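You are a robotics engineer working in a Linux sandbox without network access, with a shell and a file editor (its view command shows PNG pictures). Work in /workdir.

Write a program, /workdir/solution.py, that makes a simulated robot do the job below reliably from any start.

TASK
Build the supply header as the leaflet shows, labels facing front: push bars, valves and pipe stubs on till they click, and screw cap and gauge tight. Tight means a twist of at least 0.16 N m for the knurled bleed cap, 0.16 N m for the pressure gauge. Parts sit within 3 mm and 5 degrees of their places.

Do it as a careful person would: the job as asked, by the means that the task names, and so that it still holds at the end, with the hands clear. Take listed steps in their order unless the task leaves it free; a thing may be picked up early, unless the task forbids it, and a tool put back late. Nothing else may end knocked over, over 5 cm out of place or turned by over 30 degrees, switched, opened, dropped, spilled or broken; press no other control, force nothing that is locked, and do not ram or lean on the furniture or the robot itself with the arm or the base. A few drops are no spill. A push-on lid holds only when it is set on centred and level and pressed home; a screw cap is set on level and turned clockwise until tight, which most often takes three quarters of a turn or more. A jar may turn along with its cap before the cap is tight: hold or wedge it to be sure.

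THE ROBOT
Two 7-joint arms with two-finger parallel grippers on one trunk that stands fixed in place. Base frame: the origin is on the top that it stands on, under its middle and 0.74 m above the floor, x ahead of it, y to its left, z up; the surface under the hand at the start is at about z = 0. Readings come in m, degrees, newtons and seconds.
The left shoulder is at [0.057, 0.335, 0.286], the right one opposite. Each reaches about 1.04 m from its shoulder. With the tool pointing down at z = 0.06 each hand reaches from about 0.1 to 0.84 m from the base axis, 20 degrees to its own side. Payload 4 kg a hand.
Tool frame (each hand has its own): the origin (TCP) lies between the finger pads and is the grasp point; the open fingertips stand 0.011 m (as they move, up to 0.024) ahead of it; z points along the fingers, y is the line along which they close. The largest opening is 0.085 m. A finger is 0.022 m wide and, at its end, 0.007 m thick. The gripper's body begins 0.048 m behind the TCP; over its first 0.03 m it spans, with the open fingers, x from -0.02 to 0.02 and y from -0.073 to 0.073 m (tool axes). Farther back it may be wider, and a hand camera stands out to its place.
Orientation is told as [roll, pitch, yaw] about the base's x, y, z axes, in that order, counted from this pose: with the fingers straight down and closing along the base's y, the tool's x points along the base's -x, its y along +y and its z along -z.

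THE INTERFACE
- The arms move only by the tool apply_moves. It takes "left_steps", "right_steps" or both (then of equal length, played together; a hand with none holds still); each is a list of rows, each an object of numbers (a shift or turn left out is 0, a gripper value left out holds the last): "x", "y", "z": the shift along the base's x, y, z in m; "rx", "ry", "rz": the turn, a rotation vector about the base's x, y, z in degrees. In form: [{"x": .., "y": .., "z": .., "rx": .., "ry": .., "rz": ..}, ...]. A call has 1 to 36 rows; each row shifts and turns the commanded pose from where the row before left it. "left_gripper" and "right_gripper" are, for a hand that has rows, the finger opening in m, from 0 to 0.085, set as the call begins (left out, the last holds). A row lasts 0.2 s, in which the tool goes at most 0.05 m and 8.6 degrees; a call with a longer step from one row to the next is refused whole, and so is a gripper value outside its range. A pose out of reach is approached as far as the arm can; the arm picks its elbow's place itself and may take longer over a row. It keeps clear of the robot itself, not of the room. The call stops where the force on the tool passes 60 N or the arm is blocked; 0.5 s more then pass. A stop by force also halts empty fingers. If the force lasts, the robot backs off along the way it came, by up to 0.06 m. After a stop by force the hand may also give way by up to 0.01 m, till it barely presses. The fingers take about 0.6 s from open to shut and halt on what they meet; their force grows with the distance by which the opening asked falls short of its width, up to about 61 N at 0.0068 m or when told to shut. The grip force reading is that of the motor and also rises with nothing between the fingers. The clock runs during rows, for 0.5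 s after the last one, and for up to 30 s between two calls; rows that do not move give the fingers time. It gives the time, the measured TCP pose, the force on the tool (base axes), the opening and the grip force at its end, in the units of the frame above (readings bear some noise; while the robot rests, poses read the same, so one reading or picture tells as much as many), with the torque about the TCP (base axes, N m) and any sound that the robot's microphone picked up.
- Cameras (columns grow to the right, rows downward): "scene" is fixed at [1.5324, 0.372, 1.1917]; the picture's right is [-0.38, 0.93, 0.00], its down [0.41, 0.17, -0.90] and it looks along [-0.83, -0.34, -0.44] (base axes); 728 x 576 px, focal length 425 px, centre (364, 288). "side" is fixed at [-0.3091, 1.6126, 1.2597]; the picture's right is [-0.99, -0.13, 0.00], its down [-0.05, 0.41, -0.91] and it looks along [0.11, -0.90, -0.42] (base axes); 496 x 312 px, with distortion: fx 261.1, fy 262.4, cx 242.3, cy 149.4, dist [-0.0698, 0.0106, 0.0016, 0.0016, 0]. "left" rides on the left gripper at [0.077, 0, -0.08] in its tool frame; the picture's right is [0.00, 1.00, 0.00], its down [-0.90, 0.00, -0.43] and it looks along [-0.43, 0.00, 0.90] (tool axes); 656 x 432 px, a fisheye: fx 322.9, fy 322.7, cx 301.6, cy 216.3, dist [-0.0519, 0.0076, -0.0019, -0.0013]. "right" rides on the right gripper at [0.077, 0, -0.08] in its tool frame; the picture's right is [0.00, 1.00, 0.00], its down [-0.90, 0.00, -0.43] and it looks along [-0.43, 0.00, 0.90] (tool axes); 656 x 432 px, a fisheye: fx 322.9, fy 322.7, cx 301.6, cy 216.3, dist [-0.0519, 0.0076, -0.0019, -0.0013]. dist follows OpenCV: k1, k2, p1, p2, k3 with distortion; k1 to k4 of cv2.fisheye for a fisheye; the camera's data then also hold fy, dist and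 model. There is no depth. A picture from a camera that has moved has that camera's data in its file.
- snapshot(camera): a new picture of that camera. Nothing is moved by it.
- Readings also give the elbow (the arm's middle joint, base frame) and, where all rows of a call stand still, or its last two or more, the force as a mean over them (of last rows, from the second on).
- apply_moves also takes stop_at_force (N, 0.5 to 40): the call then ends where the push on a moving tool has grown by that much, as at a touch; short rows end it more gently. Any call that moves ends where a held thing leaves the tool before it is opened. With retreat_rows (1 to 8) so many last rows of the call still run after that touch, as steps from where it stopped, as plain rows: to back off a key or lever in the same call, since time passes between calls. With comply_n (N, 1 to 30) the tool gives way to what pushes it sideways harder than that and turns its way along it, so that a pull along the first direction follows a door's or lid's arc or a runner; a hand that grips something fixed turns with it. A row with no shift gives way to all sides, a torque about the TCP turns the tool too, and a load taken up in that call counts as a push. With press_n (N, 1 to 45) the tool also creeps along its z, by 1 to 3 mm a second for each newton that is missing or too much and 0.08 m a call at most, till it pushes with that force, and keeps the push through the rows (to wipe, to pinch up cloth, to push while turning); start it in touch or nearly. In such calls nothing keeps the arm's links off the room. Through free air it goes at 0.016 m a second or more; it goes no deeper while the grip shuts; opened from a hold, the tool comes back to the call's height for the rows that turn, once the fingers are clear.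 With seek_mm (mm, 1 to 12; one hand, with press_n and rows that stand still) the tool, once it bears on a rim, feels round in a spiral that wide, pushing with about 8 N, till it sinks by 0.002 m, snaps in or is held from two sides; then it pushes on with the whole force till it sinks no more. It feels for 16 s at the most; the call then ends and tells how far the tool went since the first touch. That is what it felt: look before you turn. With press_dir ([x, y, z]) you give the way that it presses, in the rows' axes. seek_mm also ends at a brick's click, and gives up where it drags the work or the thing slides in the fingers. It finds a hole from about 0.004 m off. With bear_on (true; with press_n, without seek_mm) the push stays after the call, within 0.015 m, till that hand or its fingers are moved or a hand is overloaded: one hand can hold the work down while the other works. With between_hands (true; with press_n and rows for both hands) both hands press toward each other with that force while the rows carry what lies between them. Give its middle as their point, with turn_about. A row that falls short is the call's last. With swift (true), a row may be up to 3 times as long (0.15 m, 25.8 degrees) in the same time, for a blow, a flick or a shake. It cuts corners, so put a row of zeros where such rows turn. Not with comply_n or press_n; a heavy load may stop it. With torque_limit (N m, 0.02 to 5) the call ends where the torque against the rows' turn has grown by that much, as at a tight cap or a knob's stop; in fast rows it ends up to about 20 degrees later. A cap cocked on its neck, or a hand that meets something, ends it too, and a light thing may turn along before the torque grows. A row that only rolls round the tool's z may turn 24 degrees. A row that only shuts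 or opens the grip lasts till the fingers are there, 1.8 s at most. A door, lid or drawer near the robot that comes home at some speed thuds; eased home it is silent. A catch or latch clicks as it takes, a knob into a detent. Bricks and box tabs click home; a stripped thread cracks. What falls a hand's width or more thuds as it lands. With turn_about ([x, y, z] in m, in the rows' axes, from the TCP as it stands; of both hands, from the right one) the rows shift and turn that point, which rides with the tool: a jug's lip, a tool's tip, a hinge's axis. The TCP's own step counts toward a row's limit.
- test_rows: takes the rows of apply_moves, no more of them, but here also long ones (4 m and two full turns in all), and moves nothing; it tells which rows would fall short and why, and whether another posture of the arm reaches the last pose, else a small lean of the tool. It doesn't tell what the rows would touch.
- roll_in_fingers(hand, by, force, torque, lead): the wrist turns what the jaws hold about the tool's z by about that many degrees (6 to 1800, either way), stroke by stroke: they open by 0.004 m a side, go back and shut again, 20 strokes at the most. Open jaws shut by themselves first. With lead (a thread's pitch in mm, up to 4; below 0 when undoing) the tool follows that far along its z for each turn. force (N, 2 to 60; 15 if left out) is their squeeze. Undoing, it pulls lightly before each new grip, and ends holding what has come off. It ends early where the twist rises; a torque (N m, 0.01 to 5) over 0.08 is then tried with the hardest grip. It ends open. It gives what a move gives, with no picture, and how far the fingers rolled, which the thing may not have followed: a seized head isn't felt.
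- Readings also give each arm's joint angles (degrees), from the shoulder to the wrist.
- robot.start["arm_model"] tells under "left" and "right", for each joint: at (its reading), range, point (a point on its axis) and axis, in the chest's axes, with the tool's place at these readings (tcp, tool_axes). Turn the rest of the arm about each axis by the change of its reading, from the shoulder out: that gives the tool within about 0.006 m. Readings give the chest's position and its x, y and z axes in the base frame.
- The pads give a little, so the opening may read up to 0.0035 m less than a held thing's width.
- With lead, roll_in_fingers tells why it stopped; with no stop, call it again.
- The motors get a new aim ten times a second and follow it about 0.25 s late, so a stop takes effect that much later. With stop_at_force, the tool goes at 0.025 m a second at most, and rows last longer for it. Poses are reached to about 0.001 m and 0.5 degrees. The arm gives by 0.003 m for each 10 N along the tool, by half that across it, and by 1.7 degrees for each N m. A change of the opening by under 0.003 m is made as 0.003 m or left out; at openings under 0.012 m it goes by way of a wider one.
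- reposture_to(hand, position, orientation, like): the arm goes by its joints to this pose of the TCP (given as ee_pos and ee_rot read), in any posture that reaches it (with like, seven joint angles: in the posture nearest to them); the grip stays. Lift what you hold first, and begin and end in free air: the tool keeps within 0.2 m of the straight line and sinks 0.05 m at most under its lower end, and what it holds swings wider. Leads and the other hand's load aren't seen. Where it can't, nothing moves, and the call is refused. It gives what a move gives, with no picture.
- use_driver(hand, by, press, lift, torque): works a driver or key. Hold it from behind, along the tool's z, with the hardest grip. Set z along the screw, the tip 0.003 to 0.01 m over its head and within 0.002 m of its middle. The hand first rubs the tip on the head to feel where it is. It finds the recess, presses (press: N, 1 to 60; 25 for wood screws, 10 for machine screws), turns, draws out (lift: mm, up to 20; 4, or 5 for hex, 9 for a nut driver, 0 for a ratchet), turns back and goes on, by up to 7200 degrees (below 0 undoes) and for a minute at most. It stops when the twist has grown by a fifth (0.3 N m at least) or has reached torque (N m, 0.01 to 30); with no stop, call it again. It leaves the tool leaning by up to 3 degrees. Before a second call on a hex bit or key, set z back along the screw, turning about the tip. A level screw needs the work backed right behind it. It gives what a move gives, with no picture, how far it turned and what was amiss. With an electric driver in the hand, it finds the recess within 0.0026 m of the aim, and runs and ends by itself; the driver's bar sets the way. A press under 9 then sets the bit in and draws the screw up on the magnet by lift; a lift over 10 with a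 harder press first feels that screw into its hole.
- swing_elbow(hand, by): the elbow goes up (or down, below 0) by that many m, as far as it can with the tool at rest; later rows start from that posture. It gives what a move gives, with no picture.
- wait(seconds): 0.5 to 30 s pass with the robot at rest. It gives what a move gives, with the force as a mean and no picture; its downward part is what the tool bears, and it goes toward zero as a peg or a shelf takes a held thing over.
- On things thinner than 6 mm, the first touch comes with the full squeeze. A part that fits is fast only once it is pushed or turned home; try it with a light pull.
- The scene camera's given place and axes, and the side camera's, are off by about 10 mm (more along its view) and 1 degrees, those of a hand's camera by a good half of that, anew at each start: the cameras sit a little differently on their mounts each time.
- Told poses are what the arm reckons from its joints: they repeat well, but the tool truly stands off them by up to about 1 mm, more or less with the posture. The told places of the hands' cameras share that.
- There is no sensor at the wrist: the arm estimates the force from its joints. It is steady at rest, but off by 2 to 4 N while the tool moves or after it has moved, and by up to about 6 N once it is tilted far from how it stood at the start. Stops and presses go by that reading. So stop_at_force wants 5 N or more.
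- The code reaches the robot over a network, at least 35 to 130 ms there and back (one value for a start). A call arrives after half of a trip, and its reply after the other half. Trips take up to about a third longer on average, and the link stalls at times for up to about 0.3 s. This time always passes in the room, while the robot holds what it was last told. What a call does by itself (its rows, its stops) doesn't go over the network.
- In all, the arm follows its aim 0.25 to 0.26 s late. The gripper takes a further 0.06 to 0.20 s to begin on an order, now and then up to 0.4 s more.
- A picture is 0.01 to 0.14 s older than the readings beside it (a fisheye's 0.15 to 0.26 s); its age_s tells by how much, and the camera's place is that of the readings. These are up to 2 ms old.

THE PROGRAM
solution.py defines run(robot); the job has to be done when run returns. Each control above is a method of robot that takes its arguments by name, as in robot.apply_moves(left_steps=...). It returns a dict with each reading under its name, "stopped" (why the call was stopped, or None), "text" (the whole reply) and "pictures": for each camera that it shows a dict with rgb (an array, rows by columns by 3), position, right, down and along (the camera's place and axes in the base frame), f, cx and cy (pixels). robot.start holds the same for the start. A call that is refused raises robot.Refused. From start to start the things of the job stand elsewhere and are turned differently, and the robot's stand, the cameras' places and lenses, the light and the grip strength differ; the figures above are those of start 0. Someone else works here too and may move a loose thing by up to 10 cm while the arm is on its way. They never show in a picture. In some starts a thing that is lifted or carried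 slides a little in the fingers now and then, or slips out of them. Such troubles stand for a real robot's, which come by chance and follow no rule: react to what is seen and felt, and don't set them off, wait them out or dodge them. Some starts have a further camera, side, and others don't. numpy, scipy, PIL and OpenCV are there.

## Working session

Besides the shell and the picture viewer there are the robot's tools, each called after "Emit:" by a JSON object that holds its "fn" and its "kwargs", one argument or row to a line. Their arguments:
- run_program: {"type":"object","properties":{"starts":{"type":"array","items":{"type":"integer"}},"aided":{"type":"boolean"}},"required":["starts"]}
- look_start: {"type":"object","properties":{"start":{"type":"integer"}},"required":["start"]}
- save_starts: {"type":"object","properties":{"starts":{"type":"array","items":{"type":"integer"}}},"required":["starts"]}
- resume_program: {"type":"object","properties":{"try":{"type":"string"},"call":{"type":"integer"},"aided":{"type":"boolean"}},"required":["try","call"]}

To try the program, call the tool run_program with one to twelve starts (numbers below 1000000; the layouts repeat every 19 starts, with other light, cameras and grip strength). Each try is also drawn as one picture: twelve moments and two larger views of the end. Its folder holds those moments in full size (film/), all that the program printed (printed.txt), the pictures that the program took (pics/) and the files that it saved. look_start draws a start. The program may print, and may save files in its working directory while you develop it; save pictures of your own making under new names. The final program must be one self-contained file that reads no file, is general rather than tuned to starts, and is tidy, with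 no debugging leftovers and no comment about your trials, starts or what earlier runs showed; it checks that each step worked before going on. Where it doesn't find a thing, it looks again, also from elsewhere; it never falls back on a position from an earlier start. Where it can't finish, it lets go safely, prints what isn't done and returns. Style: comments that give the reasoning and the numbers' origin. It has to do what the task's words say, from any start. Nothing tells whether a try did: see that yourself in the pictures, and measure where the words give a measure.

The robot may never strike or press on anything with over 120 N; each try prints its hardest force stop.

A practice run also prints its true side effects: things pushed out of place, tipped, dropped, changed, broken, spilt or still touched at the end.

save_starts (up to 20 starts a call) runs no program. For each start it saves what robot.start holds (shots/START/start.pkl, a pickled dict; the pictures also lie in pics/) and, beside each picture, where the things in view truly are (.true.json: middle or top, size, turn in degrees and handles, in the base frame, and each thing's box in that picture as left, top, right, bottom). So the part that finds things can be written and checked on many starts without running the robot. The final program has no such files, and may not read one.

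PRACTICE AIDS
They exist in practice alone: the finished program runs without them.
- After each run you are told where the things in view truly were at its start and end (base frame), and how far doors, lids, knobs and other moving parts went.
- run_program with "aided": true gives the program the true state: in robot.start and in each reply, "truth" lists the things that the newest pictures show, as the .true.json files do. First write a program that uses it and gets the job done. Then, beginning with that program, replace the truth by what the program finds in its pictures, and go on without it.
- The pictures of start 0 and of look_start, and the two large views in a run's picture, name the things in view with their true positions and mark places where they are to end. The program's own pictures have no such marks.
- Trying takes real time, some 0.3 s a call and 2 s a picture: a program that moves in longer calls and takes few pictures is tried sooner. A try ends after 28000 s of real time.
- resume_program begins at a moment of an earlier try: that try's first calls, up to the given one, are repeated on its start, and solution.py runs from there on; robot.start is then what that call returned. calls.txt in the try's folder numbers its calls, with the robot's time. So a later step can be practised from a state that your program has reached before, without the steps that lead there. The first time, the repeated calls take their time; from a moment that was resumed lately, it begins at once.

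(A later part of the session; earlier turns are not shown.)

Emit:
{"fn": "run_program", "kwargs": {
  "starts": [114,116,117,120,121,122,124,125,126,127,130,131],
  "aided": true
}}

```text
start 114: the program ran to its end; ended at 125 s after 69 calls; force stops 0; side effects: none; picture: runs/015_start114/film.png
truly, at the start (base frame, m): hot header bar middle [0.414, 0.428, 0.025], turned -94.0 degrees; cold header bar middle [0.425, 0.166, 0.025], turned -81.0 degrees; knurled bleed cap middle [0.349, 0.123, 0.009], turned -80.0 degrees; pressure gauge middle [0.307, -0.03, 0.018], turned 30.0 degrees; red valve middle [0.345, 0.481, 0.027], turned -78.0 degrees; red valve middle [0.352, 0.55, 0.027], turned -85.0 degrees; red valve middle [0.328, 0.61, 0.027], turned -88.0 degrees; red pipe stub middle [0.146, 0.166, 0.041], turned -53.0 degrees; red pipe stub middle [0.176, 0.125, 0.041], turned -53.0 degrees; red pipe stub middle [0.206, 0.085, 0.041], turned -53.0 degrees; blue valve middle [0.141, 0.509, 0.027], turned -106.0 degrees; blue valve middle [0.232, 0.488, 0.027], turned -83.0 degrees; blue valve middle [0.13, 0.562, 0.012], turned -79.0 degrees; blue pipe stub middle [0.106, 0.136, 0.041], turned -53.0 degrees; blue pipe stub middle [0.136, 0.096, 0.041], turned -53.0 degrees; blue pipe stub middle [0.166, 0.055, 0.041], turned -53.0 degrees
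truly, at the end (base frame, m): hot header bar middle [0.414, 0.428, 0.025], turned -94.0 degrees; cold header bar middle [0.425, 0.166, 0.025], turned -81.0 degrees; knurled bleed cap middle [0.349, 0.123, 0.009], turned -80.0 degrees; pressure gauge middle [0.307, -0.03, 0.018], turned 30.0 degrees; red valve middle [0.345, 0.481, 0.027], turned -78.0 degrees; red valve middle [0.352, 0.55, 0.027], turned -85.0 degrees; red valve middle [0.328, 0.61, 0.027], turned -88.0 degrees; red pipe stub middle [0.146, 0.166, 0.041], turned -53.0 degrees; red pipe stub middle [0.176, 0.125, 0.041], turned -53.0 degrees; red pipe stub middle [0.206, 0.085, 0.041], turned -53.0 degrees; blue valve middle [0.141, 0.509, 0.027], turned -106.0 degrees; blue valve middle [0.232, 0.488, 0.027], turned -83.0 degrees; blue valve middle [0.158, 0.63, 0.012], turned -76.0 degrees; blue pipe stub middle [0.106, 0.136, 0.041], turned -53.0 degrees; blue pipe stub middle [0.136, 0.096, 0.041], turned -53.0 degrees; blue pipe stub middle [0.166, 0.055, 0.041], turned -53.0 degrees

start 116: the program ran to its end; ended at 111 s after 62 calls; force stops 0; side effects: none; picture: runs/015_start116/film.png
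truly, at the start (base frame, m): hot header bar middle [0.419, 0.54, 0.013], turned 89.0 degrees; cold header bar middle [0.412, 0.26, 0.025], turned -97.0 degrees; knurled bleed cap middle [0.316, 0.12, 0.009], turned -94.0 degrees; pressure gauge middle [0.407, 0.092, 0.018], turned -142.0 degrees; red valve middle [0.353, 0.585, 0.027], turned -89.0 degrees; red valve middle [0.313, 0.637, 0.027], turned -75.0 degrees; red valve middle [0.391, 0.694, 0.027], turned -78.0 degrees; red pipe stub middle [0.222, 0.21, 0.041], turned -100.0 degrees; red pipe stub middle [0.213, 0.161, 0.041], turned -100.0 degrees; red pipe stub middle [0.205, 0.112, 0.041], turned -100.0 degrees; blue valve middle [0.116, 0.578, 0.027], turned -112.0 degrees; blue valve middle [0.241, 0.627, 0.027], turned -69.0 degrees; blue valve middle [0.122, 0.681, 0.027], turned -79.0 degrees; blue pipe stub middle [0.173, 0.219, 0.041], turned -100.0 degrees; blue pipe stub middle [0.164, 0.17, 0.041], turned -100.0 degrees; blue pipe stub middle [0.156, 0.12, 0.041], turned -100.0 degrees
truly, at the end (base frame, m): hot header bar middle [0.439, 0.517, 0.013], turned 89.0 degrees; cold header bar middle [0.412, 0.26, 0.025], turned -97.0 degrees; knurled bleed cap middle [0.316, 0.12, 0.009], turned -94.0 degrees; pressure gauge middle [0.407, 0.092, 0.018], turned -142.0 degrees; red valve middle [0.353, 0.585, 0.027], turned -89.0 degrees; red valve middle [0.313, 0.637, 0.027], turned -75.0 degrees; red valve middle [0.391, 0.694, 0.027], turned -78.0 degrees; red pipe stub middle [0.222, 0.21, 0.041], turned -100.0 degrees; red pipe stub middle [0.213, 0.161, 0.041], turned -100.0 degrees; red pipe stub middle [0.205, 0.112, 0.041], turned -100.0 degrees; blue valve middle [0.116, 0.578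, 0.027], turned -112.0 degrees; blue valve middle [0.241, 0.627, 0.027], turned -69.0 degrees; blue valve middle [0.122, 0.681, 0.027], turned -79.0 degrees; blue pipe stub middle [0.173, 0.219, 0.041], turned -100.0 degrees; blue pipe stub middle [0.164, 0.17, 0.041], turned -100.0 degrees; blue pipe stub middle [0.156, 0.12, 0.041], turned -100.0 degrees

start 117: the program ran to its end; ended at 125 s after 78 calls; force stops 0; side effects: none; picture: runs/015_start117/film.png
truly, at the start (base frame, m): hot header bar middle [0.437, 0.448, 0.025], turned -100.0 degrees; cold header bar middle [0.442, 0.152, 0.025], turned -82.0 degrees; knurled bleed cap middle [0.338, 0.087, 0.009], turned -29.0 degrees; pressure gauge middle [0.327, -0.028, 0.018], turned -85.0 degrees; red valve middle [0.332, 0.506, 0.027], turned -63.0 degrees; red valve middle [0.321, 0.564, 0.027], turned -94.0 degrees; red valve middle [0.305, 0.614, 0.027], turned -94.0 degrees; red pipe stub middle [0.225, 0.059, 0.041], turned -116.0 degrees; red pipe stub middle [0.203, 0.014, 0.041], turned -116.0 degrees; red pipe stub middle [0.181, -0.031, 0.041], turned -116.0 degrees; blue valve middle [0.122, 0.479, 0.027], turned -84.0 degrees; blue valve middle [0.213, 0.532, 0.012], turned -167.0 degrees; blue valve middle [0.166, 0.61, 0.027], turned -102.0 degrees; blue pipe stub middle [0.18, 0.08, 0.041], turned -116.0 degrees; blue pipe stub middle [0.158, 0.035, 0.041], turned -116.0 degrees; blue pipe stub middle [0.136, -0.01, 0.041], turned -116.0 degrees
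truly, at the end (base frame, m): hot header bar middle [0.437, 0.448, 0.025], turned -100.0 degrees; cold header bar middle [0.442, 0.152, 0.025], turned -82.0 degrees; knurled bleed cap middle [0.338, 0.087, 0.009], turned -29.0 degrees; pressure gauge middle [0.327, -0.028, 0.018], turned -85.0 degrees; red valve middle [0.332, 0.506, 0.027], turned -63.0 degrees; red valve middle [0.321, 0.564, 0.027], turned -94.0 degrees; red valve middle [0.305, 0.614, 0.027], turned -94.0 degrees; red pipe stub middle [0.225, 0.059, 0.041], turned -116.0 degrees; red pipe stub middle [0.203, 0.014, 0.041], turned -116.0 degrees; red pipe stub middle [0.181, -0.031, 0.041], turned -116.0 degrees; blue valve middle [0.122, 0.479, 0.027], turned -84.0 degrees; blue valve middle [0.213, 0.532, 0.012], turned -167.0 degrees; blue valve middle [0.166, 0.61, 0.027], turned -102.0 degrees; blue pipe stub middle [0.18, 0.08, 0.041], turned -116.0 degrees; blue pipe stub middle [0.158, 0.035, 0.041], turned -116.0 degrees; blue pipe stub middle [0.136, -0.01, 0.041], turned -116.0 degrees

start 120: the program ran to its end; ended at 176 s after 102 calls; force stops 0; side effects: none; picture: runs/015_start120/film.png
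truly, at the start (base frame, m): hot header bar middle [0.416, 0.269, 0.013], turned -76.0 degrees; cold header bar middle [0.449, -0.065, 0.025], turned -91.0 degrees; knurled bleed cap middle [0.26, -0.1, 0.009], turned -116.0 degrees; pressure gauge middle [0.245, -0.194, 0.018], turned -118.0 degrees; red valve middle [0.316, 0.308, 0.027], turned -90.0 degrees; red valve middle [0.321, 0.352, 0.027], turned -92.0 degrees; red valve middle [0.285, 0.413, 0.027], turned -101.0 degrees; red pipe stub middle [0.165, -0.095, 0.041], turned -109.0 degrees; red pipe stub middle [0.148, -0.143, 0.041], turned -109.0 degrees; red pipe stub middle [0.132, -0.19, 0.041], turned -109.0 degrees; blue valve middle [0.213, 0.299, 0.027], turned -98.0 degrees; blue valve middle [0.177, 0.382, 0.027], turned -89.0 degrees; blue valve middle [0.231, 0.415, 0.027], turned -90.0 degrees; blue pipe stub middle [0.118, -0.079, 0.041], turned -109.0 degrees; blue pipe stub middle [0.101, -0.126, 0.041], turned -109.0 degrees; blue pipe stub middle [0.085, -0.173, 0.041], turned -109.0 degrees
truly, at the end (base frame, m): hot header bar middle [0.441, 0.452, 0.025], turned -30.0 degrees; cold header bar middle [0.449, -0.065, 0.025], turned -91.0 degrees; knurled bleed cap middle [0.26, -0.1, 0.009], turned -116.0 degrees; pressure gauge middle [0.245, -0.194, 0.018], turned -118.0 degrees; red valve middle [0.316, 0.308, 0.027], turned -90.0 degrees; red valve middle [0.321, 0.352, 0.027], turned -92.0 degrees; red valve middle [0.285, 0.413, 0.027], turned -101.0 degrees; red pipe stub middle [0.165, -0.095, 0.041], turned -109.0 degrees; red pipe stub middle [0.148, -0.143, 0.041], turned -109.0 degrees; red pipe stub middle [0.132, -0.19, 0.041], turned -109.0 degrees; blue valve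 middle [0.213, 0.299, 0.027], turned -98.0 degrees; blue valve middle [0.177, 0.382, 0.027], turned -89.0 degrees; blue valve middle [0.231, 0.415, 0.027], turned -90.0 degrees; blue pipe stub middle [0.118, -0.079, 0.041], turned -109.0 degrees; blue pipe stub middle [0.101, -0.126, 0.041], turned -109.0 degrees; blue pipe stub middle [0.085, -0.173, 0.041], turned -109.0 degrees

start 121: the program ran to its end; ended at 107 s after 61 calls; force stops 0; side effects: none; picture: runs/015_start121/film.png
truly, at the start (base frame, m): hot header bar middle [0.408, 0.437, 0.025], turned -84.0 degrees; cold header bar middle [0.44, 0.134, 0.025], turned -101.0 degrees; knurled bleed cap middle [0.302, 0.123, 0.009], turned -90.0 degrees; pressure gauge middle [0.352, 0.016, 0.018], turned 130.0 degrees; red valve middle [0.325, 0.501, 0.027], turned -103.0 degrees; red valve middle [0.304, 0.554, 0.027], turned -96.0 degrees; red valve middle [0.39, 0.589, 0.027], turned -95.0 degrees; red pipe stub middle [0.243, 0.102, 0.041], turned -89.0 degrees; red pipe stub middle [0.244, 0.052, 0.041], turned -89.0 degrees; red pipe stub middle [0.245, 0.002, 0.041], turned -89.0 degrees; blue valve middle [0.127, 0.467, 0.012], turned 19.0 degrees; blue valve middle [0.244, 0.534, 0.027], turned -98.0 degrees; blue valve middle [0.13, 0.589, 0.012], turned -168.0 degrees; blue pipe stub middle [0.193, 0.101, 0.041], turned -89.0 degrees; blue pipe stub middle [0.194, 0.051, 0.041], turned -89.0 degrees; blue pipe stub middle [0.195, 0.001, 0.041], turned -89.0 degrees
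truly, at the end (base frame, m): hot header bar middle [0.408, 0.437, 0.025], turned -84.0 degrees; cold header bar middle [0.44, 0.134, 0.025], turned -101.0 degrees; knurled bleed cap middle [0.302, 0.123, 0.009], turned -90.0 degrees; pressure gauge middle [0.352, 0.016, 0.018], turned 130.0 degrees; red valve middle [0.325, 0.501, 0.027], turned -103.0 degrees; red valve middle [0.304, 0.554, 0.027], turned -96.0 degrees; red valve middle [0.39, 0.589, 0.027], turned -95.0 degrees; red pipe stub middle [0.243, 0.102, 0.041], turned -89.0 degrees; red pipe stub middle [0.244, 0.052, 0.041], turned -89.0 degrees; red pipe stub middle [0.245, 0.002, 0.041], turned -89.0 degrees; blue valve middle [0.127, 0.467, 0.012], turned 19.0 degrees; blue valve middle [0.244, 0.534, 0.027], turned -98.0 degrees; blue valve middle [0.13, 0.589, 0.012], turned -168.0 degrees; blue pipe stub middle [0.193, 0.101, 0.041], turned -89.0 degrees; blue pipe stub middle [0.194, 0.051, 0.041], turned -89.0 degrees; blue pipe stub middle [0.195, 0.001, 0.041], turned -89.0 degrees

start 122: the program ran to its end; ended at 199 s after 107 calls; force stops 0; side effects: none; picture: runs/015_start122/film.png
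truly, at the start (base frame, m): hot header bar middle [0.435, 0.235, 0.025], turned -79.0 degrees; cold header bar middle [0.444, -0.048, 0.025], turned -85.0 degrees; knurled bleed cap middle [0.371, -0.146, 0.009], turned -88.0 degrees; pressure gauge middle [0.295, -0.226, 0.018], turned -61.0 degrees; red valve middle [0.316, 0.308, 0.027], turned -99.0 degrees; red valve middle [0.335, 0.36, 0.027], turned -97.0 degrees; red valve middle [0.359, 0.423, 0.012], turned -71.0 degrees; red pipe stub middle [0.163, -0.108, 0.041], turned -89.0 degrees; red pipe stub middle [0.164, -0.158, 0.041], turned -89.0 degrees; red pipe stub middle [0.165, -0.208, 0.041], turned -89.0 degrees; blue valve middle [0.13, 0.261, 0.027], turned -87.0 degrees; blue valve middle [0.246, 0.354, 0.027], turned -105.0 degrees; blue valve middle [0.249, 0.408, 0.027], turned -92.0 degrees; blue pipe stub middle [0.113, -0.108, 0.041], turned -89.0 degrees; blue pipe stub middle [0.114, -0.158, 0.041], turned -89.0 degrees; blue pipe stub middle [0.115, -0.208, 0.041], turned -89.0 degrees
truly, at the end (base frame, m): hot header bar middle [0.435, 0.235, 0.025], turned -79.0 degrees; cold header bar middle [0.444, -0.048, 0.025], turned -85.0 degrees; knurled bleed cap middle [0.371, -0.146, 0.009], turned -88.0 degrees; pressure gauge middle [0.295, -0.226, 0.018], turned -61.0 degrees; red valve middle [0.316, 0.308, 0.027], turned -99.0 degrees; red valve middle [0.335, 0.36, 0.027], turned -97.0 degrees; red valve middle [0.411, 0.441, 0.027], turned 93.0 degrees; red pipe stub middle [0.163, -0.108, 0.041], turned -89.0 degrees; red pipe stub middle [0.164, -0.158, 0.041], turned -89.0 degrees; red pipe stub middle [0.165, -0.208, 0.041], turned -89.0 degrees; blue valve middle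 [0.13, 0.261, 0.027], turned -87.0 degrees; blue valve middle [0.246, 0.354, 0.027], turned -105.0 degrees; blue valve middle [0.249, 0.408, 0.027], turned -92.0 degrees; blue pipe stub middle [0.113, -0.108, 0.041], turned -89.0 degrees; blue pipe stub middle [0.114, -0.158, 0.041], turned -89.0 degrees; blue pipe stub middle [0.115, -0.208, 0.041], turned -89.0 degrees

start 124: the program crashed; ended at 111 s after 55 calls; force stops 0; side effects: none; picture: runs/015_start124/film.png
truly, at the start (base frame, m): hot header bar middle [0.459, 0.236, 0.025], turned -90.0 degrees; cold header bar middle [0.425, -0.046, 0.013], turned 100.0 degrees; knurled bleed cap middle [0.35, -0.12, 0.009], turned -90.0 degrees; pressure gauge middle [0.42, -0.241, 0.018], turned -78.0 degrees; red valve middle [0.318, 0.302, 0.027], turned -114.0 degrees; red valve middle [0.398, 0.345, 0.027], turned -91.0 degrees; red valve middle [0.341, 0.383, 0.027], turned -111.0 degrees; red pipe stub middle [0.263, -0.108, 0.041], turned -74.0 degrees; red pipe stub middle [0.278, -0.156, 0.041], turned -74.0 degrees; red pipe stub middle [0.292, -0.204, 0.041], turned -74.0 degrees; blue valve middle [0.125, 0.241, 0.027], turned -89.0 degrees; blue valve middle [0.161, 0.307, 0.027], turned -96.0 degrees; blue valve middle [0.203, 0.394, 0.027], turned -58.0 degrees; blue pipe stub middle [0.215, -0.122, 0.041], turned -74.0 degrees; blue pipe stub middle [0.23, -0.17, 0.041], turned -74.0 degrees; blue pipe stub middle [0.244, -0.218, 0.041], turned -74.0 degrees
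truly, at the end (base frame, m): hot header bar middle [0.459, 0.236, 0.025], turned -90.0 degrees; cold header bar middle [0.425, -0.046, 0.013], turned 100.0 degrees; knurled bleed cap middle [0.35, -0.12, 0.009], turned -90.0 degrees; pressure gauge middle [0.42, -0.241, 0.018], turned -78.0 degrees; red valve middle [0.318, 0.302, 0.027], turned -114.0 degrees; red valve middle [0.398, 0.345, 0.027], turned -91.0 degrees; red valve middle [0.341, 0.383, 0.027], turned -111.0 degrees; red pipe stub middle [0.263, -0.108, 0.041], turned -74.0 degrees; red pipe stub middle [0.278, -0.156, 0.041], turned -74.0 degrees; red pipe stub middle [0.292, -0.204, 0.041], turned -74.0 degrees; blue valve middle [0.125, 0.241, 0.027], turned -89.0 degrees; blue valve middle [0.161, 0.307, 0.027], turned -96.0 degrees; blue valve middle [0.203, 0.394, 0.027], turned -58.0 degrees; blue pipe stub middle [0.215, -0.122, 0.041], turned -74.0 degrees; blue pipe stub middle [0.23, -0.17, 0.041], turned -74.0 degrees; blue pipe stub middle [0.244, -0.218, 0.041], turned -74.0 degrees
Traceback (most recent call last):
  File "solution.py", line 1815, in run
    try: _run(SPY)
         ~~~~^^^^^
  File "solution.py", line 1809, in run
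    for a in B.arms: a.park()
                     ~~~~~~^^
  File "solution.py", line 316, in park
    self.travel(tool_pose(spot, azimuth - 120), 0.3)
    ~~~~~~~~~~~^^^^^^^^^^^^^^^^^^^^^^^^^^^^^^^^^^^^^
  File "solution.py", line 296, in travel
    self.move([start, self.aloft(self.pose, 0.38)], grip=grip)
    ~~~~~~~~~^^^^^^^^^^^^^^^^^^^^^^^^^^^^^^^^^^^^^^^^^^^^^^^^^
  File "solution.py", line 230, in move
    raise Trouble(f"{self.name} arm: {reply['stopped'] or 'a pose was out of reach'}")
<run_path>.Trouble: left arm: a pose was out of reach

start 125: the program ran to its end; ended at 170 s after 99 calls; force stops 0; side effects: none; picture: runs/015_start125/film.png
truly, at the start (base frame, m): hot header bar middle [0.4, 0.266, 0.013], turned -95.0 degrees; cold header bar middle [0.414, -0.062, 0.025], turned -97.0 degrees; knurled bleed cap middle [0.334, -0.159, 0.009], turned 177.0 degrees; pressure gauge middle [0.386, -0.236, 0.018], turned -93.0 degrees; red valve middle [0.285, 0.287, 0.027], turned -70.0 degrees; red valve middle [0.318, 0.36, 0.027], turned -86.0 degrees; red valve middle [0.298, 0.407, 0.027], turned -81.0 degrees; red pipe stub middle [0.153, -0.114, 0.041], turned -58.0 degrees; red pipe stub middle [0.179, -0.157, 0.041], turned -58.0 degrees; red pipe stub middle [0.206, -0.199, 0.041], turned -58.0 degrees; blue valve middle [0.129, 0.184, 0.027], turned -69.0 degrees; blue valve middle [0.14, 0.25, 0.027], turned -77.0 degrees; blue valve middle [0.179, 0.38, 0.027], turned -101.0 degrees; blue pipe stub middle [0.11, -0.141, 0.041], turned -58.0 degrees; blue pipe stub middle [0.137, -0.183, 0.041], turned -58.0 degrees; blue pipe stub middle [0.163, -0.226, 0.041], turned -58.0 degrees
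truly, at the end (base frame, m): hot header bar middle [0.449, 0.477, 0.025], turned -1.0 degrees; cold header bar middle [0.414, -0.062, 0.025], turned -97.0 degrees; knurled bleed cap middle [0.334, -0.159, 0.009], turned 177.0 degrees; pressure gauge middle [0.386, -0.236, 0.018], turned -93.0 degrees; red valve middle [0.285, 0.287, 0.027], turned -70.0 degrees; red valve middle [0.318, 0.36, 0.027], turned -86.0 degrees; red valve middle [0.298, 0.407, 0.027], turned -81.0 degrees; red pipe stub middle [0.153, -0.114, 0.041], turned -58.0 degrees; red pipe stub middle [0.179, -0.157, 0.041], turned -58.0 degrees; red pipe stub middle [0.206, -0.199, 0.041], turned -58.0 degrees; blue valve middle [0.129, 0.184, 0.027], turned -69.0 degrees; blue valve middle [0.14, 0.25, 0.027], turned -77.0 degrees; blue valve middle [0.179, 0.38, 0.027], turned -101.0 degrees; blue pipe stub middle [0.11, -0.141, 0.041], turned -58.0 degrees; blue pipe stub middle [0.137, -0.183, 0.041], turned -58.0 degrees; blue pipe stub middle [0.163, -0.226, 0.041], turned -58.0 degrees

start 126: the program ran to its end; ended at 233 s after 123 calls; force stops 0; side effects: none; picture: runs/015_start126/film.png
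truly, at the start (base frame, m): hot header bar middle [0.417, 0.409, 0.025], turned -108.0 degrees; cold header bar middle [0.428, 0.111, 0.025], turned -87.0 degrees; knurled bleed cap middle [0.296, 0.048, 0.009], turned -120.0 degrees; pressure gauge middle [0.328, -0.028, 0.018], turned -122.0 degrees; red valve middle [0.313, 0.472, 0.012], turned -151.0 degrees; red valve middle [0.29, 0.545, 0.027], turned -80.0 degrees; red valve middle [0.314, 0.604, 0.027], turned -114.0 degrees; red pipe stub middle [0.189, 0.084, 0.041], turned -94.0 degrees; red pipe stub middle [0.186, 0.034, 0.041], turned -94.0 degrees; red pipe stub middle [0.182, -0.016, 0.041], turned -94.0 degrees; blue valve middle [0.112, 0.464, 0.012], turned 6.0 degrees; blue valve middle [0.133, 0.558, 0.027], turned -82.0 degrees; blue valve middle [0.226, 0.536, 0.027], turned -118.0 degrees; blue pipe stub middle [0.139, 0.087, 0.041], turned -94.0 degrees; blue pipe stub middle [0.136, 0.038, 0.041], turned -94.0 degrees; blue pipe stub middle [0.132, -0.012, 0.041], turned -94.0 degrees
truly, at the end (base frame, m): hot header bar middle [0.417, 0.409, 0.025], turned -108.0 degrees; cold header bar middle [0.428, 0.11, 0.025], turned -87.0 degrees; knurled bleed cap middle [0.296, 0.048, 0.009], turned -120.0 degrees; pressure gauge middle [0.328, -0.028, 0.018], turned -122.0 degrees; red valve middle [0.431, 0.62, 0.027], turned 94.0 degrees; red valve middle [0.29, 0.545, 0.027], turned -80.0 degrees; red valve middle [0.314, 0.604, 0.027], turned -114.0 degrees; red pipe stub middle [0.189, 0.084, 0.041], turned -94.0 degrees; red pipe stub middle [0.186, 0.034, 0.041], turned -94.0 degrees; red pipe stub middle [0.182, -0.016, 0.041], turned -94.0 degrees; blue valve middle [0.401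, 0.243, 0.012], turned -66.0 degrees; blue valve middle [0.133, 0.558, 0.027], turned -82.0 degrees; blue valve middle [0.226, 0.536, 0.027], turned -118.0 degrees; blue pipe stub middle [0.139, 0.087, 0.041], turned -94.0 degrees; blue pipe stub middle [0.136, 0.038, 0.041], turned -94.0 degrees; blue pipe stub middle [0.132, -0.012, 0.041], turned -94.0 degrees

start 127: the program ran to its end; ended at 184 s after 106 calls; force stops 0; side effects: none; picture: runs/015_start127/film.png
truly, at the start (base frame, m): hot header bar middle [0.417, 0.493, 0.025], turned -84.0 degrees; cold header bar middle [0.458, 0.173, 0.025], turned -87.0 degrees; knurled bleed cap middle [0.294, 0.097, 0.009], turned 50.0 degrees; pressure gauge middle [0.26, -0.017, 0.018], turned -79.0 degrees; red valve middle [0.341, 0.489, 0.027], turned -81.0 degrees; red valve middle [0.306, 0.565, 0.027], turned -74.0 degrees; red valve middle [0.331, 0.621, 0.027], turned -89.0 degrees; red pipe stub middle [0.152, 0.159, 0.041], turned -79.0 degrees; red pipe stub middle [0.162, 0.11, 0.041], turned -79.0 degrees; red pipe stub middle [0.171, 0.061, 0.041], turned -79.0 degrees; blue valve middle [0.144, 0.497, 0.027], turned -99.0 degrees; blue valve middle [0.128, 0.547, 0.027], turned -74.0 degrees; blue valve middle [0.21, 0.563, 0.012], turned -35.0 degrees; blue pipe stub middle [0.103, 0.149, 0.041], turned -79.0 degrees; blue pipe stub middle [0.113, 0.1, 0.041], turned -79.0 degrees; blue pipe stub middle [0.122, 0.051, 0.041], turned -79.0 degrees
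truly, at the end (base frame, m): hot header bar middle [0.417, 0.493, 0.025], turned -84.0 degrees; cold header bar middle [0.458, 0.173, 0.025], turned -87.0 degrees; knurled bleed cap middle [0.294, 0.097, 0.009], turned 50.0 degrees; pressure gauge middle [0.26, -0.017, 0.018], turned -79.0 degrees; red valve middle [0.341, 0.489, 0.027], turned -81.0 degrees; red valve middle [0.306, 0.565, 0.027], turned -74.0 degrees; red valve middle [0.331, 0.621, 0.027], turned -89.0 degrees; red pipe stub middle [0.152, 0.159, 0.041], turned -79.0 degrees; red pipe stub middle [0.162, 0.11, 0.041], turned -79.0 degrees; red pipe stub middle [0.171, 0.061, 0.041], turned -79.0 degrees; blue valve middle [0.144, 0.497, 0.027], turned -99.0 degrees; blue valve middle [0.128, 0.547, 0.027], turned -74.0 degrees; blue valve middle [0.37, 0.063, 0.027], turned 62.0 degrees; blue pipe stub middle [0.103, 0.149, 0.041], turned -79.0 degrees; blue pipe stub middle [0.113, 0.1, 0.041], turned -79.0 degrees; blue pipe stub middle [0.122, 0.051, 0.041], turned -79.0 degrees

start 130: the program ran to its end; ended at 141 s after 72 calls; force stops 0; side effects: none; picture: runs/015_start130/film.png
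truly, at the start (base frame, m): hot header bar middle [0.396, 0.346, 0.025], turned -70.0 degrees; cold header bar middle [0.405, 0.066, 0.025], turned -86.0 degrees; knurled bleed cap middle [0.345, -0.053, 0.009], turned -95.0 degrees; pressure gauge middle [0.418, -0.118, 0.018], turned -63.0 degrees; red valve middle [0.303, 0.397, 0.027], turned -82.0 degrees; red valve middle [0.284, 0.464, 0.027], turned -100.0 degrees; red valve middle [0.342, 0.517, 0.012], turned -85.0 degrees; red pipe stub middle [0.272, -0.027, 0.041], turned -123.0 degrees; red pipe stub middle [0.244, -0.069, 0.041], turned -123.0 degrees; red pipe stub middle [0.217, -0.111, 0.041], turned -123.0 degrees; blue valve middle [0.132, 0.395, 0.027], turned -110.0 degrees; blue valve middle [0.175, 0.454, 0.027], turned -93.0 degrees; blue valve middle [0.237, 0.511, 0.027], turned -82.0 degrees; blue pipe stub middle [0.23, 0.0, 0.041], turned -123.0 degrees; blue pipe stub middle [0.202, -0.042, 0.041], turned -123.0 degrees; blue pipe stub middle [0.175, -0.084, 0.041], turned -123.0 degrees
truly, at the end (base frame, m): hot header bar middle [0.396, 0.346, 0.025], turned -70.0 degrees; cold header bar middle [0.405, 0.066, 0.025], turned -86.0 degrees; knurled bleed cap middle [0.345, -0.053, 0.009], turned -95.0 degrees; pressure gauge middle [0.418, -0.118, 0.018], turned -63.0 degrees; red valve middle [0.303, 0.397, 0.027], turned -82.0 degrees; red valve middle [0.284, 0.464, 0.027], turned -100.0 degrees; red valve middle [0.33, 0.541, 0.012], turned 146.0 degrees; red pipe stub middle [0.272, -0.027, 0.041], turned -123.0 degrees; red pipe stub middle [0.244, -0.069, 0.041], turned -123.0 degrees; red pipe stub middle [0.217, -0.111, 0.041], turned -123.0 degrees; blue valve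 middle [0.132, 0.395, 0.027], turned -110.0 degrees; blue valve middle [0.175, 0.454, 0.027], turned -93.0 degrees; blue valve middle [0.237, 0.511, 0.027], turned -82.0 degrees; blue pipe stub middle [0.23, 0.0, 0.041], turned -123.0 degrees; blue pipe stub middle [0.202, -0.042, 0.041], turned -123.0 degrees; blue pipe stub middle [0.175, -0.084, 0.041], turned -123.0 degrees

start 131: the program ran to its end; ended at 197 s after 121 calls; force stops 0; side effects: none; picture: runs/015_start131/film.png
truly, at the start (base frame, m): hot header bar middle [0.44, 0.442, 0.025], turned -90.0 degrees; cold header bar middle [0.4, 0.19, 0.025], turned -88.0 degrees; knurled bleed cap middle [0.348, 0.066, 0.009], turned -84.0 degrees; pressure gauge middle [0.319, -0.008, 0.018], turned -111.0 degrees; red valve middle [0.375, 0.509, 0.012], turned -9.0 degrees; red valve middle [0.373, 0.584, 0.027], turned -123.0 degrees; red valve middle [0.3, 0.541, 0.027], turned -88.0 degrees; red pipe stub middle [0.252, 0.089, 0.041], turned -97.0 degrees; red pipe stub middle [0.247, 0.039, 0.041], turned -97.0 degrees; red pipe stub middle [0.241, -0.011, 0.041], turned -97.0 degrees; blue valve middle [0.103, 0.459, 0.027], turned -82.0 degrees; blue valve middle [0.242, 0.483, 0.027], turned -107.0 degrees; blue valve middle [0.152, 0.626, 0.012], turned 53.0 degrees; blue pipe stub middle [0.203, 0.094, 0.041], turned -97.0 degrees; blue pipe stub middle [0.197, 0.045, 0.041], turned -97.0 degrees; blue pipe stub middle [0.191, -0.005, 0.041], turned -97.0 degrees
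truly, at the end (base frame, m): hot header bar middle [0.44, 0.442, 0.025], turned -90.0 degrees; cold header bar middle [0.4, 0.19, 0.025], turned -88.0 degrees; knurled bleed cap middle [0.348, 0.066, 0.009], turned -84.0 degrees; pressure gauge middle [0.319, -0.008, 0.018], turned -111.0 degrees; red valve middle [0.43, 0.639, 0.027], turned 92.0 degrees; red valve middle [0.373, 0.584, 0.027], turned -123.0 degrees; red valve middle [0.3, 0.541, 0.027], turned -88.0 degrees; red pipe stub middle [0.252, 0.089, 0.041], turned -97.0 degrees; red pipe stub middle [0.247, 0.039, 0.041], turned -97.0 degrees; red pipe stub middle [0.241, -0.011, 0.041], turned -97.0 degrees; blue valve middle [0.103, 0.459, 0.027], turned -82.0 degrees; blue valve middle [0.242, 0.483, 0.027], turned -107.0 degrees; blue valve middle [0.13, 0.56, 0.027], turned 3.0 degrees; blue pipe stub middle [0.203, 0.094, 0.041], turned -97.0 degrees; blue pipe stub middle [0.197, 0.045, 0.041], turned -97.0 degrees; blue pipe stub middle [0.191, -0.005, 0.041], turned -97.0 degrees
```

```bash
cd /workdir; for s in 114 116 117 120 121 122 124 125 126 127 130 131; do echo "== $s"; grep -v -E "^ *[0-9.]+     [a-z]" runs/015_start$s/log.txt | cut -c1-170; done
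```

```text
== 114
  63.0 survey 17 [('blue valve', [0.129, 0.563, 0.012])]
  63.0 blue valve left cost 30.1 from [0.129, 0.563, 0.012] lean 45/45 yaw 15/-60 w 36 tip 25 to [0.45, 0.62, 0.01] up 0
 110.9   locate 0.81 0.9 (0.5 0.4 -0.1|-0.0 -0.0 0.0) true(0.4 -1.4 0.3|yaw 0.0 tilt 91/90)
 115.5   grip (-0.3 0.2 0.8|0.0 0.1 0.0) 0.6
 118.1 TROUBLE left arm: stopped in row 4 (left hand): the held thing left the tool; the commanded pose is now the measured one
 125.4 real 709
== 116
  62.1 survey 17 [('red bar', [0.42, 0.539, 0.013])]
  62.1 red bar left cost 12.3 from [0.42, 0.539, 0.013] lean 0/0 yaw -90/-150 w 26 tip 13 to [0.3, 0.76, 0.01] up 0
 100.4   locate 0.75 0.8 (0.1 0.0 0.2|-0.0 0.0 -0.2) true(-0.9 0.8 -0.3|yaw 0.0 tilt 90/90)
 103.6 TROUBLE the fingers met something on the way down to the red bar
 110.8 real 747
== 117
  60.0 survey 17 [('blue valve', [0.214, 0.532, 0.012])]
  60.0 blue valve left cost 16.9 from [0.214, 0.532, 0.012] lean 30/60 yaw 107/52 w 36 tip 28 to [0.21, 0.3, 0.02] up 1
  94.5   locate 0.86 0.87 (-0.2 0.3 -0.1|0.0 0.0 0.2) true(-0.2 -0.3 0.2|yaw 0.0 tilt 91/90)
  99.5   grip (-0.3 0.4 0.8|0.3 0.1 0.4) 0.3
 102.9 TROUBLE left arm: no way to [0.199 0.286 0.088]
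 109.0   hand col 0.89 loose 0.84 (-0.1 0.5 0.4|-0.1 -0.4 -0.3) true(0.1 -0.6 0.3|yaw 0.0 tilt 91/90)
 111.7   down (-0.1 0.3 0.0|-0.2 -0.1 -0.1) [ 0.7 -3.4  2.1]
 124.7 real 716
== 120
  72.1 survey 17 [('red bar', [0.416, 0.269, 0.013])]
  72.1 red bar left cost 8.6 from [0.416, 0.269, 0.013] lean 0/0 yaw 104/150 w 26 tip 13 to [0.42, 0.44, 0.01] up 0
 107.8   locate 0.81 0.81 (-0.6 0.1 -0.0|0.0 -0.0 0.0) true(0.8 -0.4 -0.1|yaw 0.0 tilt 90/90)
 112.8   grip (-0.3 0.5 0.2|-0.0 0.0 -0.1) -0.1
 118.7   hand col 0.90 loose 0.61 (0.1 0.7 -0.2|0.1 -0.5 0.1) true(0.9 0.4 0.3|yaw 0.0 tilt 90/90)
 121.3   down (0.3 0.2 -0.3|0.1 -0.1 0.0) [-1.8  2.   0.1]
 124.5 red bar left cost 1.1 from [0.41, 0.42, 0.013] lean 32/45 yaw -120/-120 w 15 tip 41 TIP [0.43, 0.45, 0.0] up 1
 130.7   locate 0.72 0.82 (0.9 -1.2 -0.2|-0.0 -0.0 -0.0) true(0.1 0.9 0.1|yaw 0.0 tilt 90/90)
 136.2   grip (0.0 -0.7 -0.5|0.1 0.0 -0.0) 0.6
 142.1   tipped [ 2.1 -1.3 -1.9] 0.0157 true(-0.7 -0.8 -1.2|yaw 0.0 tilt 14/15)
 145.1 red bar left cost 0.4 from [0.43, 0.451, 0.025] lean 0/0 yaw 150/90 w 26 tip 3 seat
 151.5   locate 0.71 0.78 (10.7 1.9 0.1|-0.0 -0.0 -0.0) true(-0.6 -0.3 -0.3|yaw 0.0 tilt 0/0)
 151.5 red bar left cost 0.4 from [0.441, 0.453, 0.025] lean 0/0 yaw 150/90 w 26 tip 3 seat
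 154.9   locate 0.69 0.77 (-0.2 0.1 -0.0|-0.0 -0.0 -0.0) true(-0.4 -0.4 -0.3|yaw 0.0 tilt 0/0)
 160.1   grip (0.5 0.0 -0.2|0.1 -0.1 -0.1) -0.1
 163.7   hand col 0.78 loose 0.62 (0.1 0.1 -0.1|0.1 -0.0 0.1) true(0.4 -0.1 -0.4|yaw 0.0 tilt 0/0)
 166.2   down (0.5 -0.8 0.3|-0.1 -0.1 -0.0) [1.4 1.4 1.6]
 176.2 real 882
== 121
  62.7 survey 17 [('blue valve', [0.128, 0.467, 0.012]), ('blue valve', [0.132, 0.589, 0.012])]
  62.7 blue valve right cost 16.5 from [0.128, 0.467, 0.012] lean 30/60 yaw 113/-128 w 36 tip 28 to [0.29, 0.34, 0.02] up 1
 104.9 TROUBLE right arm: no way to [0.134 0.456 0.108]
 106.6 real 696
== 122
  76.5 survey 17 [('red valve', [0.358, 0.424, 0.012])]
  76.5 red valve left cost 18.4 from [0.358, 0.424, 0.012] lean 0/0 yaw 24/-60 w 36 tip 27 to [0.43, 0.42, 0.01] up 0
 111.2   locate 0.85 0.92 (0.6 -0.8 -0.1|0.0 -0.0 -0.1) true(0.3 0.2 0.2|yaw 0.0 tilt 91/90)
 115.9   grip (-0.3 -0.4 0.3|0.1 -0.4 0.4) 0.6
 121.6   hand col 0.93 loose 0.81 (-0.5 -0.0 -0.2|0.1 -0.7 -0.0) true(0.4 0.4 -0.4|yaw 0.0 tilt 91/90)
 124.0   down (0.2 -0.2 -0.3|-0.1 0.2 -0.1) [-0.1 -2.1  3.6]
 127.3 red valve left cost 11.3 from [0.41, 0.44, 0.012] lean 45/45 yaw -60/112 w 36 tip 29 to [0.41, 0.44, 0.0] up 1
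 142.8   locate 0.88 0.93 (-0.7 -0.4 0.3|-0.0 -0.0 -0.2) true(0.6 1.3 -0.2|yaw 0.0 tilt 91/90)
 148.3   grip (-0.3 -0.1 0.1|0.1 0.1 0.0) 0.2
 167.2   hand col 0.92 loose 0.69 (-0.5 0.5 -1.2|0.2 -2.4 0.7) true(0.3 0.6 -0.2|yaw 2.0 tilt 1/0)
 169.5   down (0.3 0.0 0.2|-0.2 -0.0 -0.0) [ 0.7 -1.2  5.7]
 172.7 red valve left cost 0.3 from [0.41, 0.44, 0.027] lean 0/0 yaw -150/30 w 27 tip 17 seat
 179.2       still red valve 0.53
 179.2   locate 0.89 0.93 (-1.0 -1.5 0.1|0.0 -0.0 2.6) true(1.0 2.2 -0.1|yaw -0.6 tilt 0/0)
 184.5   grip (0.3 -0.6 0.7|-0.0 0.0 -0.0) -0.1
 188.0   hand col 0.93 loose 0.78 (0.4 0.2 -0.5|0.2 0.2 -0.6) true(1.8 2.0 0.2|yaw 0.4 tilt 0/0)
 190.3   down (0.3 0.7 -0.2|0.0 -0.0 0.1) [ 0.  -1.1  3.8]
 199.3 real 926
== 124
  77.3 survey 17 [('blue bar', [0.425, -0.047, 0.013])]
  77.3 blue bar left cost 4.6 from [0.425, -0.047, 0.013] lean 20/45 yaw 10/10 w 15 tip 42 TIP [0.4, -0.05, 0.0] up 1
 109.6 TROUBLE left arm: a pose was out of reach
 110.7 real 763
== 125
  67.8 survey 17 [('red bar', [0.399, 0.266, 0.013])]
  67.8 red bar left cost 7.9 from [0.399, 0.266, 0.013] lean 0/0 yaw 85/-180 w 26 tip 13 to [0.45, 0.47, 0.01] up 0
 108.9   locate 0.76 0.82 (-0.2 0.0 -0.1|-0.0 0.0 -0.1) true(1.2 0.3 0.0|yaw 0.0 tilt 90/90)
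 113.3   grip (-0.1 -0.2 -0.7|0.2 -0.3 -0.2) -0.2
 120.2   hand col 0.87 loose 0.46 (-0.2 1.3 0.4|0.2 -0.3 0.3) true(-0.5 0.3 -0.5|yaw 0.0 tilt 90/90)
 122.4   down (0.8 -0.1 -0.1|-0.2 -0.1 0.0) [-0.3 -0.4  4.1]
 125.6 red bar left cost 0.3 from [0.45, 0.44, 0.013] lean 45/45 yaw 90/90 w 15 tip 40 TIP [0.45, 0.48, 0.0] up 1
 131.8   locate 0.55 0.84 (-0.2 -1.0 -0.1|-0.0 0.0 -0.1) true(0.2 0.6 -0.0|yaw 0.0 tilt 90/90)
 136.9   grip (0.5 -0.2 -0.7|0.1 -0.2 -0.3) 0.5
 142.5   tipped [ 0.6 -1.  -4.2] 0.0156 true(-0.2 -0.7 -0.4|yaw 0.8 tilt 1/0)
 145.2 red bar left cost 0.4 from [0.451, 0.477, 0.025] lean 0/0 yaw -180/90 w 26 tip 3 seat
 151.4   locate 0.64 0.79 (-1.0 -1.0 -0.1|0.0 -0.0 -0.7) true(0.2 0.9 -0.2|yaw -0.3 tilt 0/0)
 156.4   grip (0.4 0.1 0.3|0.2 -0.3 0.0) -0.2
 159.7   hand col 0.75 loose 0.54 (0.2 1.0 -0.7|0.2 -0.3 0.0) true(0.0 -0.1 -0.2|yaw -0.3 tilt 0/0)
 161.9   down (0.0 0.8 0.0|-0.1 0.0 -0.0) [-1.6 -1.9  1.8]
 170.2 real 893
== 126
  65.8 survey 17 [('red valve', [0.313, 0.473, 0.012]), ('blue valve', [0.111, 0.464, 0.012])]
  65.8 red valve left cost 17.4 from [0.313, 0.473, 0.012] lean 30/60 yaw -58/112 w 36 tip 28 to [0.43, 0.62, 0.0] up 1
 106.8   locate 0.81 0.91 (0.3 1.0 0.1|-0.0 -0.0 0.1) true(-0.4 -2.0 0.1|yaw 0.0 tilt 91/90)
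 112.2   grip (-0.0 -0.5 -0.5|0.0 0.0 0.3) 0.1
 129.8   hand col 0.90 loose 0.76 (-0.6 0.1 -0.4|0.0 -0.8 0.2) true(0.2 -0.1 -1.4|yaw 4.3 tilt 1/0)
 132.6   down (0.5 0.3 1.2|-0.2 -0.1 -0.0) [-0.6  1.2  1.9]
 135.4 red valve left cost 0.9 from [0.43, 0.62, 0.027] lean 0/0 yaw -150/30 w 27 tip 17 seat
 142.1   locate 0.9 0.94 (0.3 0.2 0.0|0.0 -0.0 4.2) true(0.7 0.1 -0.0|yaw -0.2 tilt 0/0)
 147.2   grip (-0.8 0.1 0.2|0.2 0.2 -0.1) -0.1
 150.7   hand col 0.95 loose 0.79 (0.3 0.6 -0.3|0.1 0.2 0.3) true(0.5 -0.6 0.3|yaw -0.2 tilt 0/0)
 153.0   down (0.4 0.1 -0.1|0.2 -0.5 -0.1) [0.7 0.9 2. ]
 155.8 blue valve left cost 27.1 from [0.111, 0.464, 0.012] lean 30/30 yaw -80/90 w 36 tip 26 to [0.31, 0.31, 0.03] up 0
 165.5   locate 0.87 0.91 (1.1 0.2 -0.1|0.0 -0.0 -1.0) true(0.1 -0.2 0.2|yaw 0.0 tilt 91/90)
 170.0   grip (0.3 0.7 -0.5|0.3 0.2 0.0) 0.1
 179.8   hand col 0.79 loose 0.68 (-0.2 -0.3 -0.9|-0.1 0.9 -0.2) true(0.4 0.3 0.1|yaw 0.0 tilt 91/90)
 182.4   down (0.5 0.3 -0.1|0.0 -0.2 -0.1) [-0.7  1.3 -0.9]
 185.2 blue valve left cost 14.4 from [0.31, 0.34, 0.03] lean 45/45 yaw -90/52 w 36 tip 29 to [0.21, 0.26, 0.02] up 1
 198.0   locate 0.87 0.91 (1.6 2.8 0.2|-0.0 0.0 -0.1) true(-1.7 -2.2 -0.1|yaw 0.0 tilt 91/90)
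 204.0   grip (-0.2 0.7 0.3|0.1 0.1 -0.3) 0.8
 218.7 TROUBLE the blue valve is not in the fingers as it should be
 232.8 real 1018
== 127
  63.2 survey 17 [('blue valve', [0.21, 0.564, 0.012])]
  63.2 blue valve left cost 21.2 from [0.21, 0.564, 0.012] lean 0/0 yaw 59/-120 w 36 tip 27 to [0.2, 0.58, 0.01] up 0
  97.5   locate 0.9 0.9 (-0.5 0.1 -0.1|0.0 -0.0 -0.3) true(0.6 -0.7 0.2|yaw 0.0 tilt 91/90)
 102.5   grip (-0.5 -0.3 0.7|-0.0 0.4 0.0) 0.2
 110.7   hand col 0.93 loose 0.85 (0.2 0.2 0.3|0.1 -1.0 0.1) true(-0.5 0.2 0.0|yaw 0.0 tilt 91/90)
 113.5   down (0.1 -0.2 -0.3|0.1 -0.2 0.2) [ 1.  -0.2  0.9]
 116.4 blue valve left cost 15.5 from [0.21, 0.6, 0.012] lean 30/60 yaw -120/82 w 36 tip 28 to [0.37, 0.06, 0.0] up 1
 125.8   locate 0.93 0.94 (0.9 1.0 -0.0|-0.0 0.0 0.2) true(-0.8 -1.4 0.2|yaw 0.0 tilt 91/90)
 131.1   grip (0.2 -0.3 0.7|-0.0 -0.1 -0.3) 0.2
 141.7   hand col 0.91 loose 0.71 (-0.5 0.9 -1.0|0.1 -0.9 0.7) true(-0.5 0.2 -1.3|yaw 1.9 tilt 1/0)
 144.4   down (0.9 0.4 1.3|-0.3 -0.2 -0.4) [ 1.3  0.1 -1.7]
 147.3 blue valve right cost 1.7 from [0.37, 0.06, 0.027] lean 0/0 yaw -180/30 w 27 tip 17 seat
 164.4   locate 0.9 0.94 (-0.6 1.9 0.1|0.0 -0.0 2.0) true(0.6 -0.5 -0.1|yaw -0.0 tilt 0/0)
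 169.6   grip (0.1 -0.2 -0.5|-0.0 0.1 -0.1) -0.4
 173.1   hand col 0.97 loose 0.77 (-0.1 -0.4 0.2|-0.0 -0.0 -0.1) true(0.1 0.2 -0.4|yaw -0.0 tilt 0/0)
 175.7   down (-0.1 0.5 -0.1|0.0 0.0 -0.0) [0.8 0.7 3. ]
 183.7 real 942
== 130
  67.5 survey 17 [('red valve', [0.342, 0.518, 0.012])]
  67.5 red valve left cost 18.2 from [0.342, 0.518, 0.012] lean 0/0 yaw 9/-120 w 36 tip 27 to [0.32, 0.52, 0.01] up 0
 110.2   locate 0.85 0.92 (0.0 0.3 -0.1|-0.0 -0.0 0.1) true(0.4 -1.2 0.2|yaw 0.0 tilt 91/90)
 115.4   grip (0.2 0.2 1.1|-0.1 0.2 -0.3) 0.3
 122.6   hand col 0.92 loose 0.80 (-0.1 0.7 0.3|0.1 -1.2 0.5) true(0.8 -0.4 0.0|yaw 0.0 tilt 91/90)
 125.8   down (-0.3 0.2 -0.1|-0.0 -0.2 -0.0) [-0.6 -0.8  4.5]
 129.8 red valve left cost 11.4 from [0.33, 0.54, 0.012] lean 45/45 yaw -120/82 w 36 tip 29 to [0.33, 0.54, 0.0] up 1
 137.2 TROUBLE left arm: no way to [0.339 0.557 0.107]
 141.3 real 781
== 131
  60.9 survey 17 [('red valve', [0.374, 0.509, 0.012]), ('blue valve', [0.151, 0.626, 0.012])]
  60.9 red valve left cost 17.5 from [0.374, 0.509, 0.012] lean 30/60 yaw 84/112 w 36 tip 28 to [0.43, 0.64, 0.0] up 1
  95.4   locate 0.84 0.94 (-0.8 -0.2 0.0|0.0 -0.0 0.3) true(1.3 0.2 0.1|yaw 0.0 tilt 91/90)
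 100.5   grip (0.2 -0.4 0.3|0.3 0.1 -0.1) 0.3
 114.3   hand col 0.89 loose 0.72 (-0.6 1.3 -0.3|0.0 -0.8 0.9) true(-0.5 -0.6 -0.7|yaw 2.1 tilt 1/0)
 116.5   down (-0.2 -0.1 1.2|-0.4 0.1 0.1) [-1.  -2.3  6.3]
 119.7 red valve left cost 0.9 from [0.43, 0.639, 0.027] lean 0/0 yaw -150/30 w 27 tip 17 seat
 126.1   locate 0.88 0.93 (-1.3 -1.1 0.0|-0.0 0.0 3.0) true(1.3 0.5 -0.0|yaw -1.0 tilt 0/0)
 131.9   grip (1.1 0.1 -0.0|-0.3 -0.2 -0.1) -0.1
 135.3   hand col 0.96 loose 0.74 (0.2 0.3 -0.1|0.4 -0.2 -0.1) true(1.9 0.7 -0.0|yaw -0.1 tilt 1/0)
 137.5   down (0.2 -0.0 -0.1|0.0 -0.0 0.1) [-0.7 -0.8  3.3]
 140.2 blue valve left cost 14.4 from [0.151, 0.626, 0.012] lean 30/60 yaw 147/22 w 36 tip 28 to [0.13, 0.56, 0.0] up 1
 150.1   locate 0.89 0.94 (0.3 -1.0 0.1|0.0 0.0 0.1) true(0.9 0.6 0.0|yaw 0.0 tilt 91/90)
 154.7   grip (0.3 0.1 -0.8|0.3 0.1 -0.4) 0.3
 164.2   hand col 0.90 loose 0.78 (0.0 1.0 0.8|0.1 -0.6 0.7) true(-0.2 0.7 -0.1|yaw 2.7 tilt 1/0)
 166.8   down (0.9 -0.4 0.6|0.2 0.5 -0.2) [ 2.5 -0.8  0.2]
 169.5 blue valve left cost 2.2 from [0.13, 0.559, 0.027] lean 15/15 yaw 90/-0 w 27 tip 18 seat
 175.3   locate 0.91 0.93 (-0.6 0.3 0.0|-0.0 -0.0 2.2) true(1.5 0.3 -0.0|yaw -0.2 tilt 0/0)
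 180.2   grip (0.1 0.3 0.8|0.1 0.1 -0.1) 0.0
 183.7   hand col 0.92 loose 0.72 (0.1 0.8 -0.2|0.2 0.2 0.4) true(-0.2 -0.2 -0.1|yaw 0.8 tilt 0/0)
 186.1   down (0.5 0.1 -0.0|0.0 -0.0 0.0) [ 0.4 -0.3  2. ]
 197.4 real 980
```

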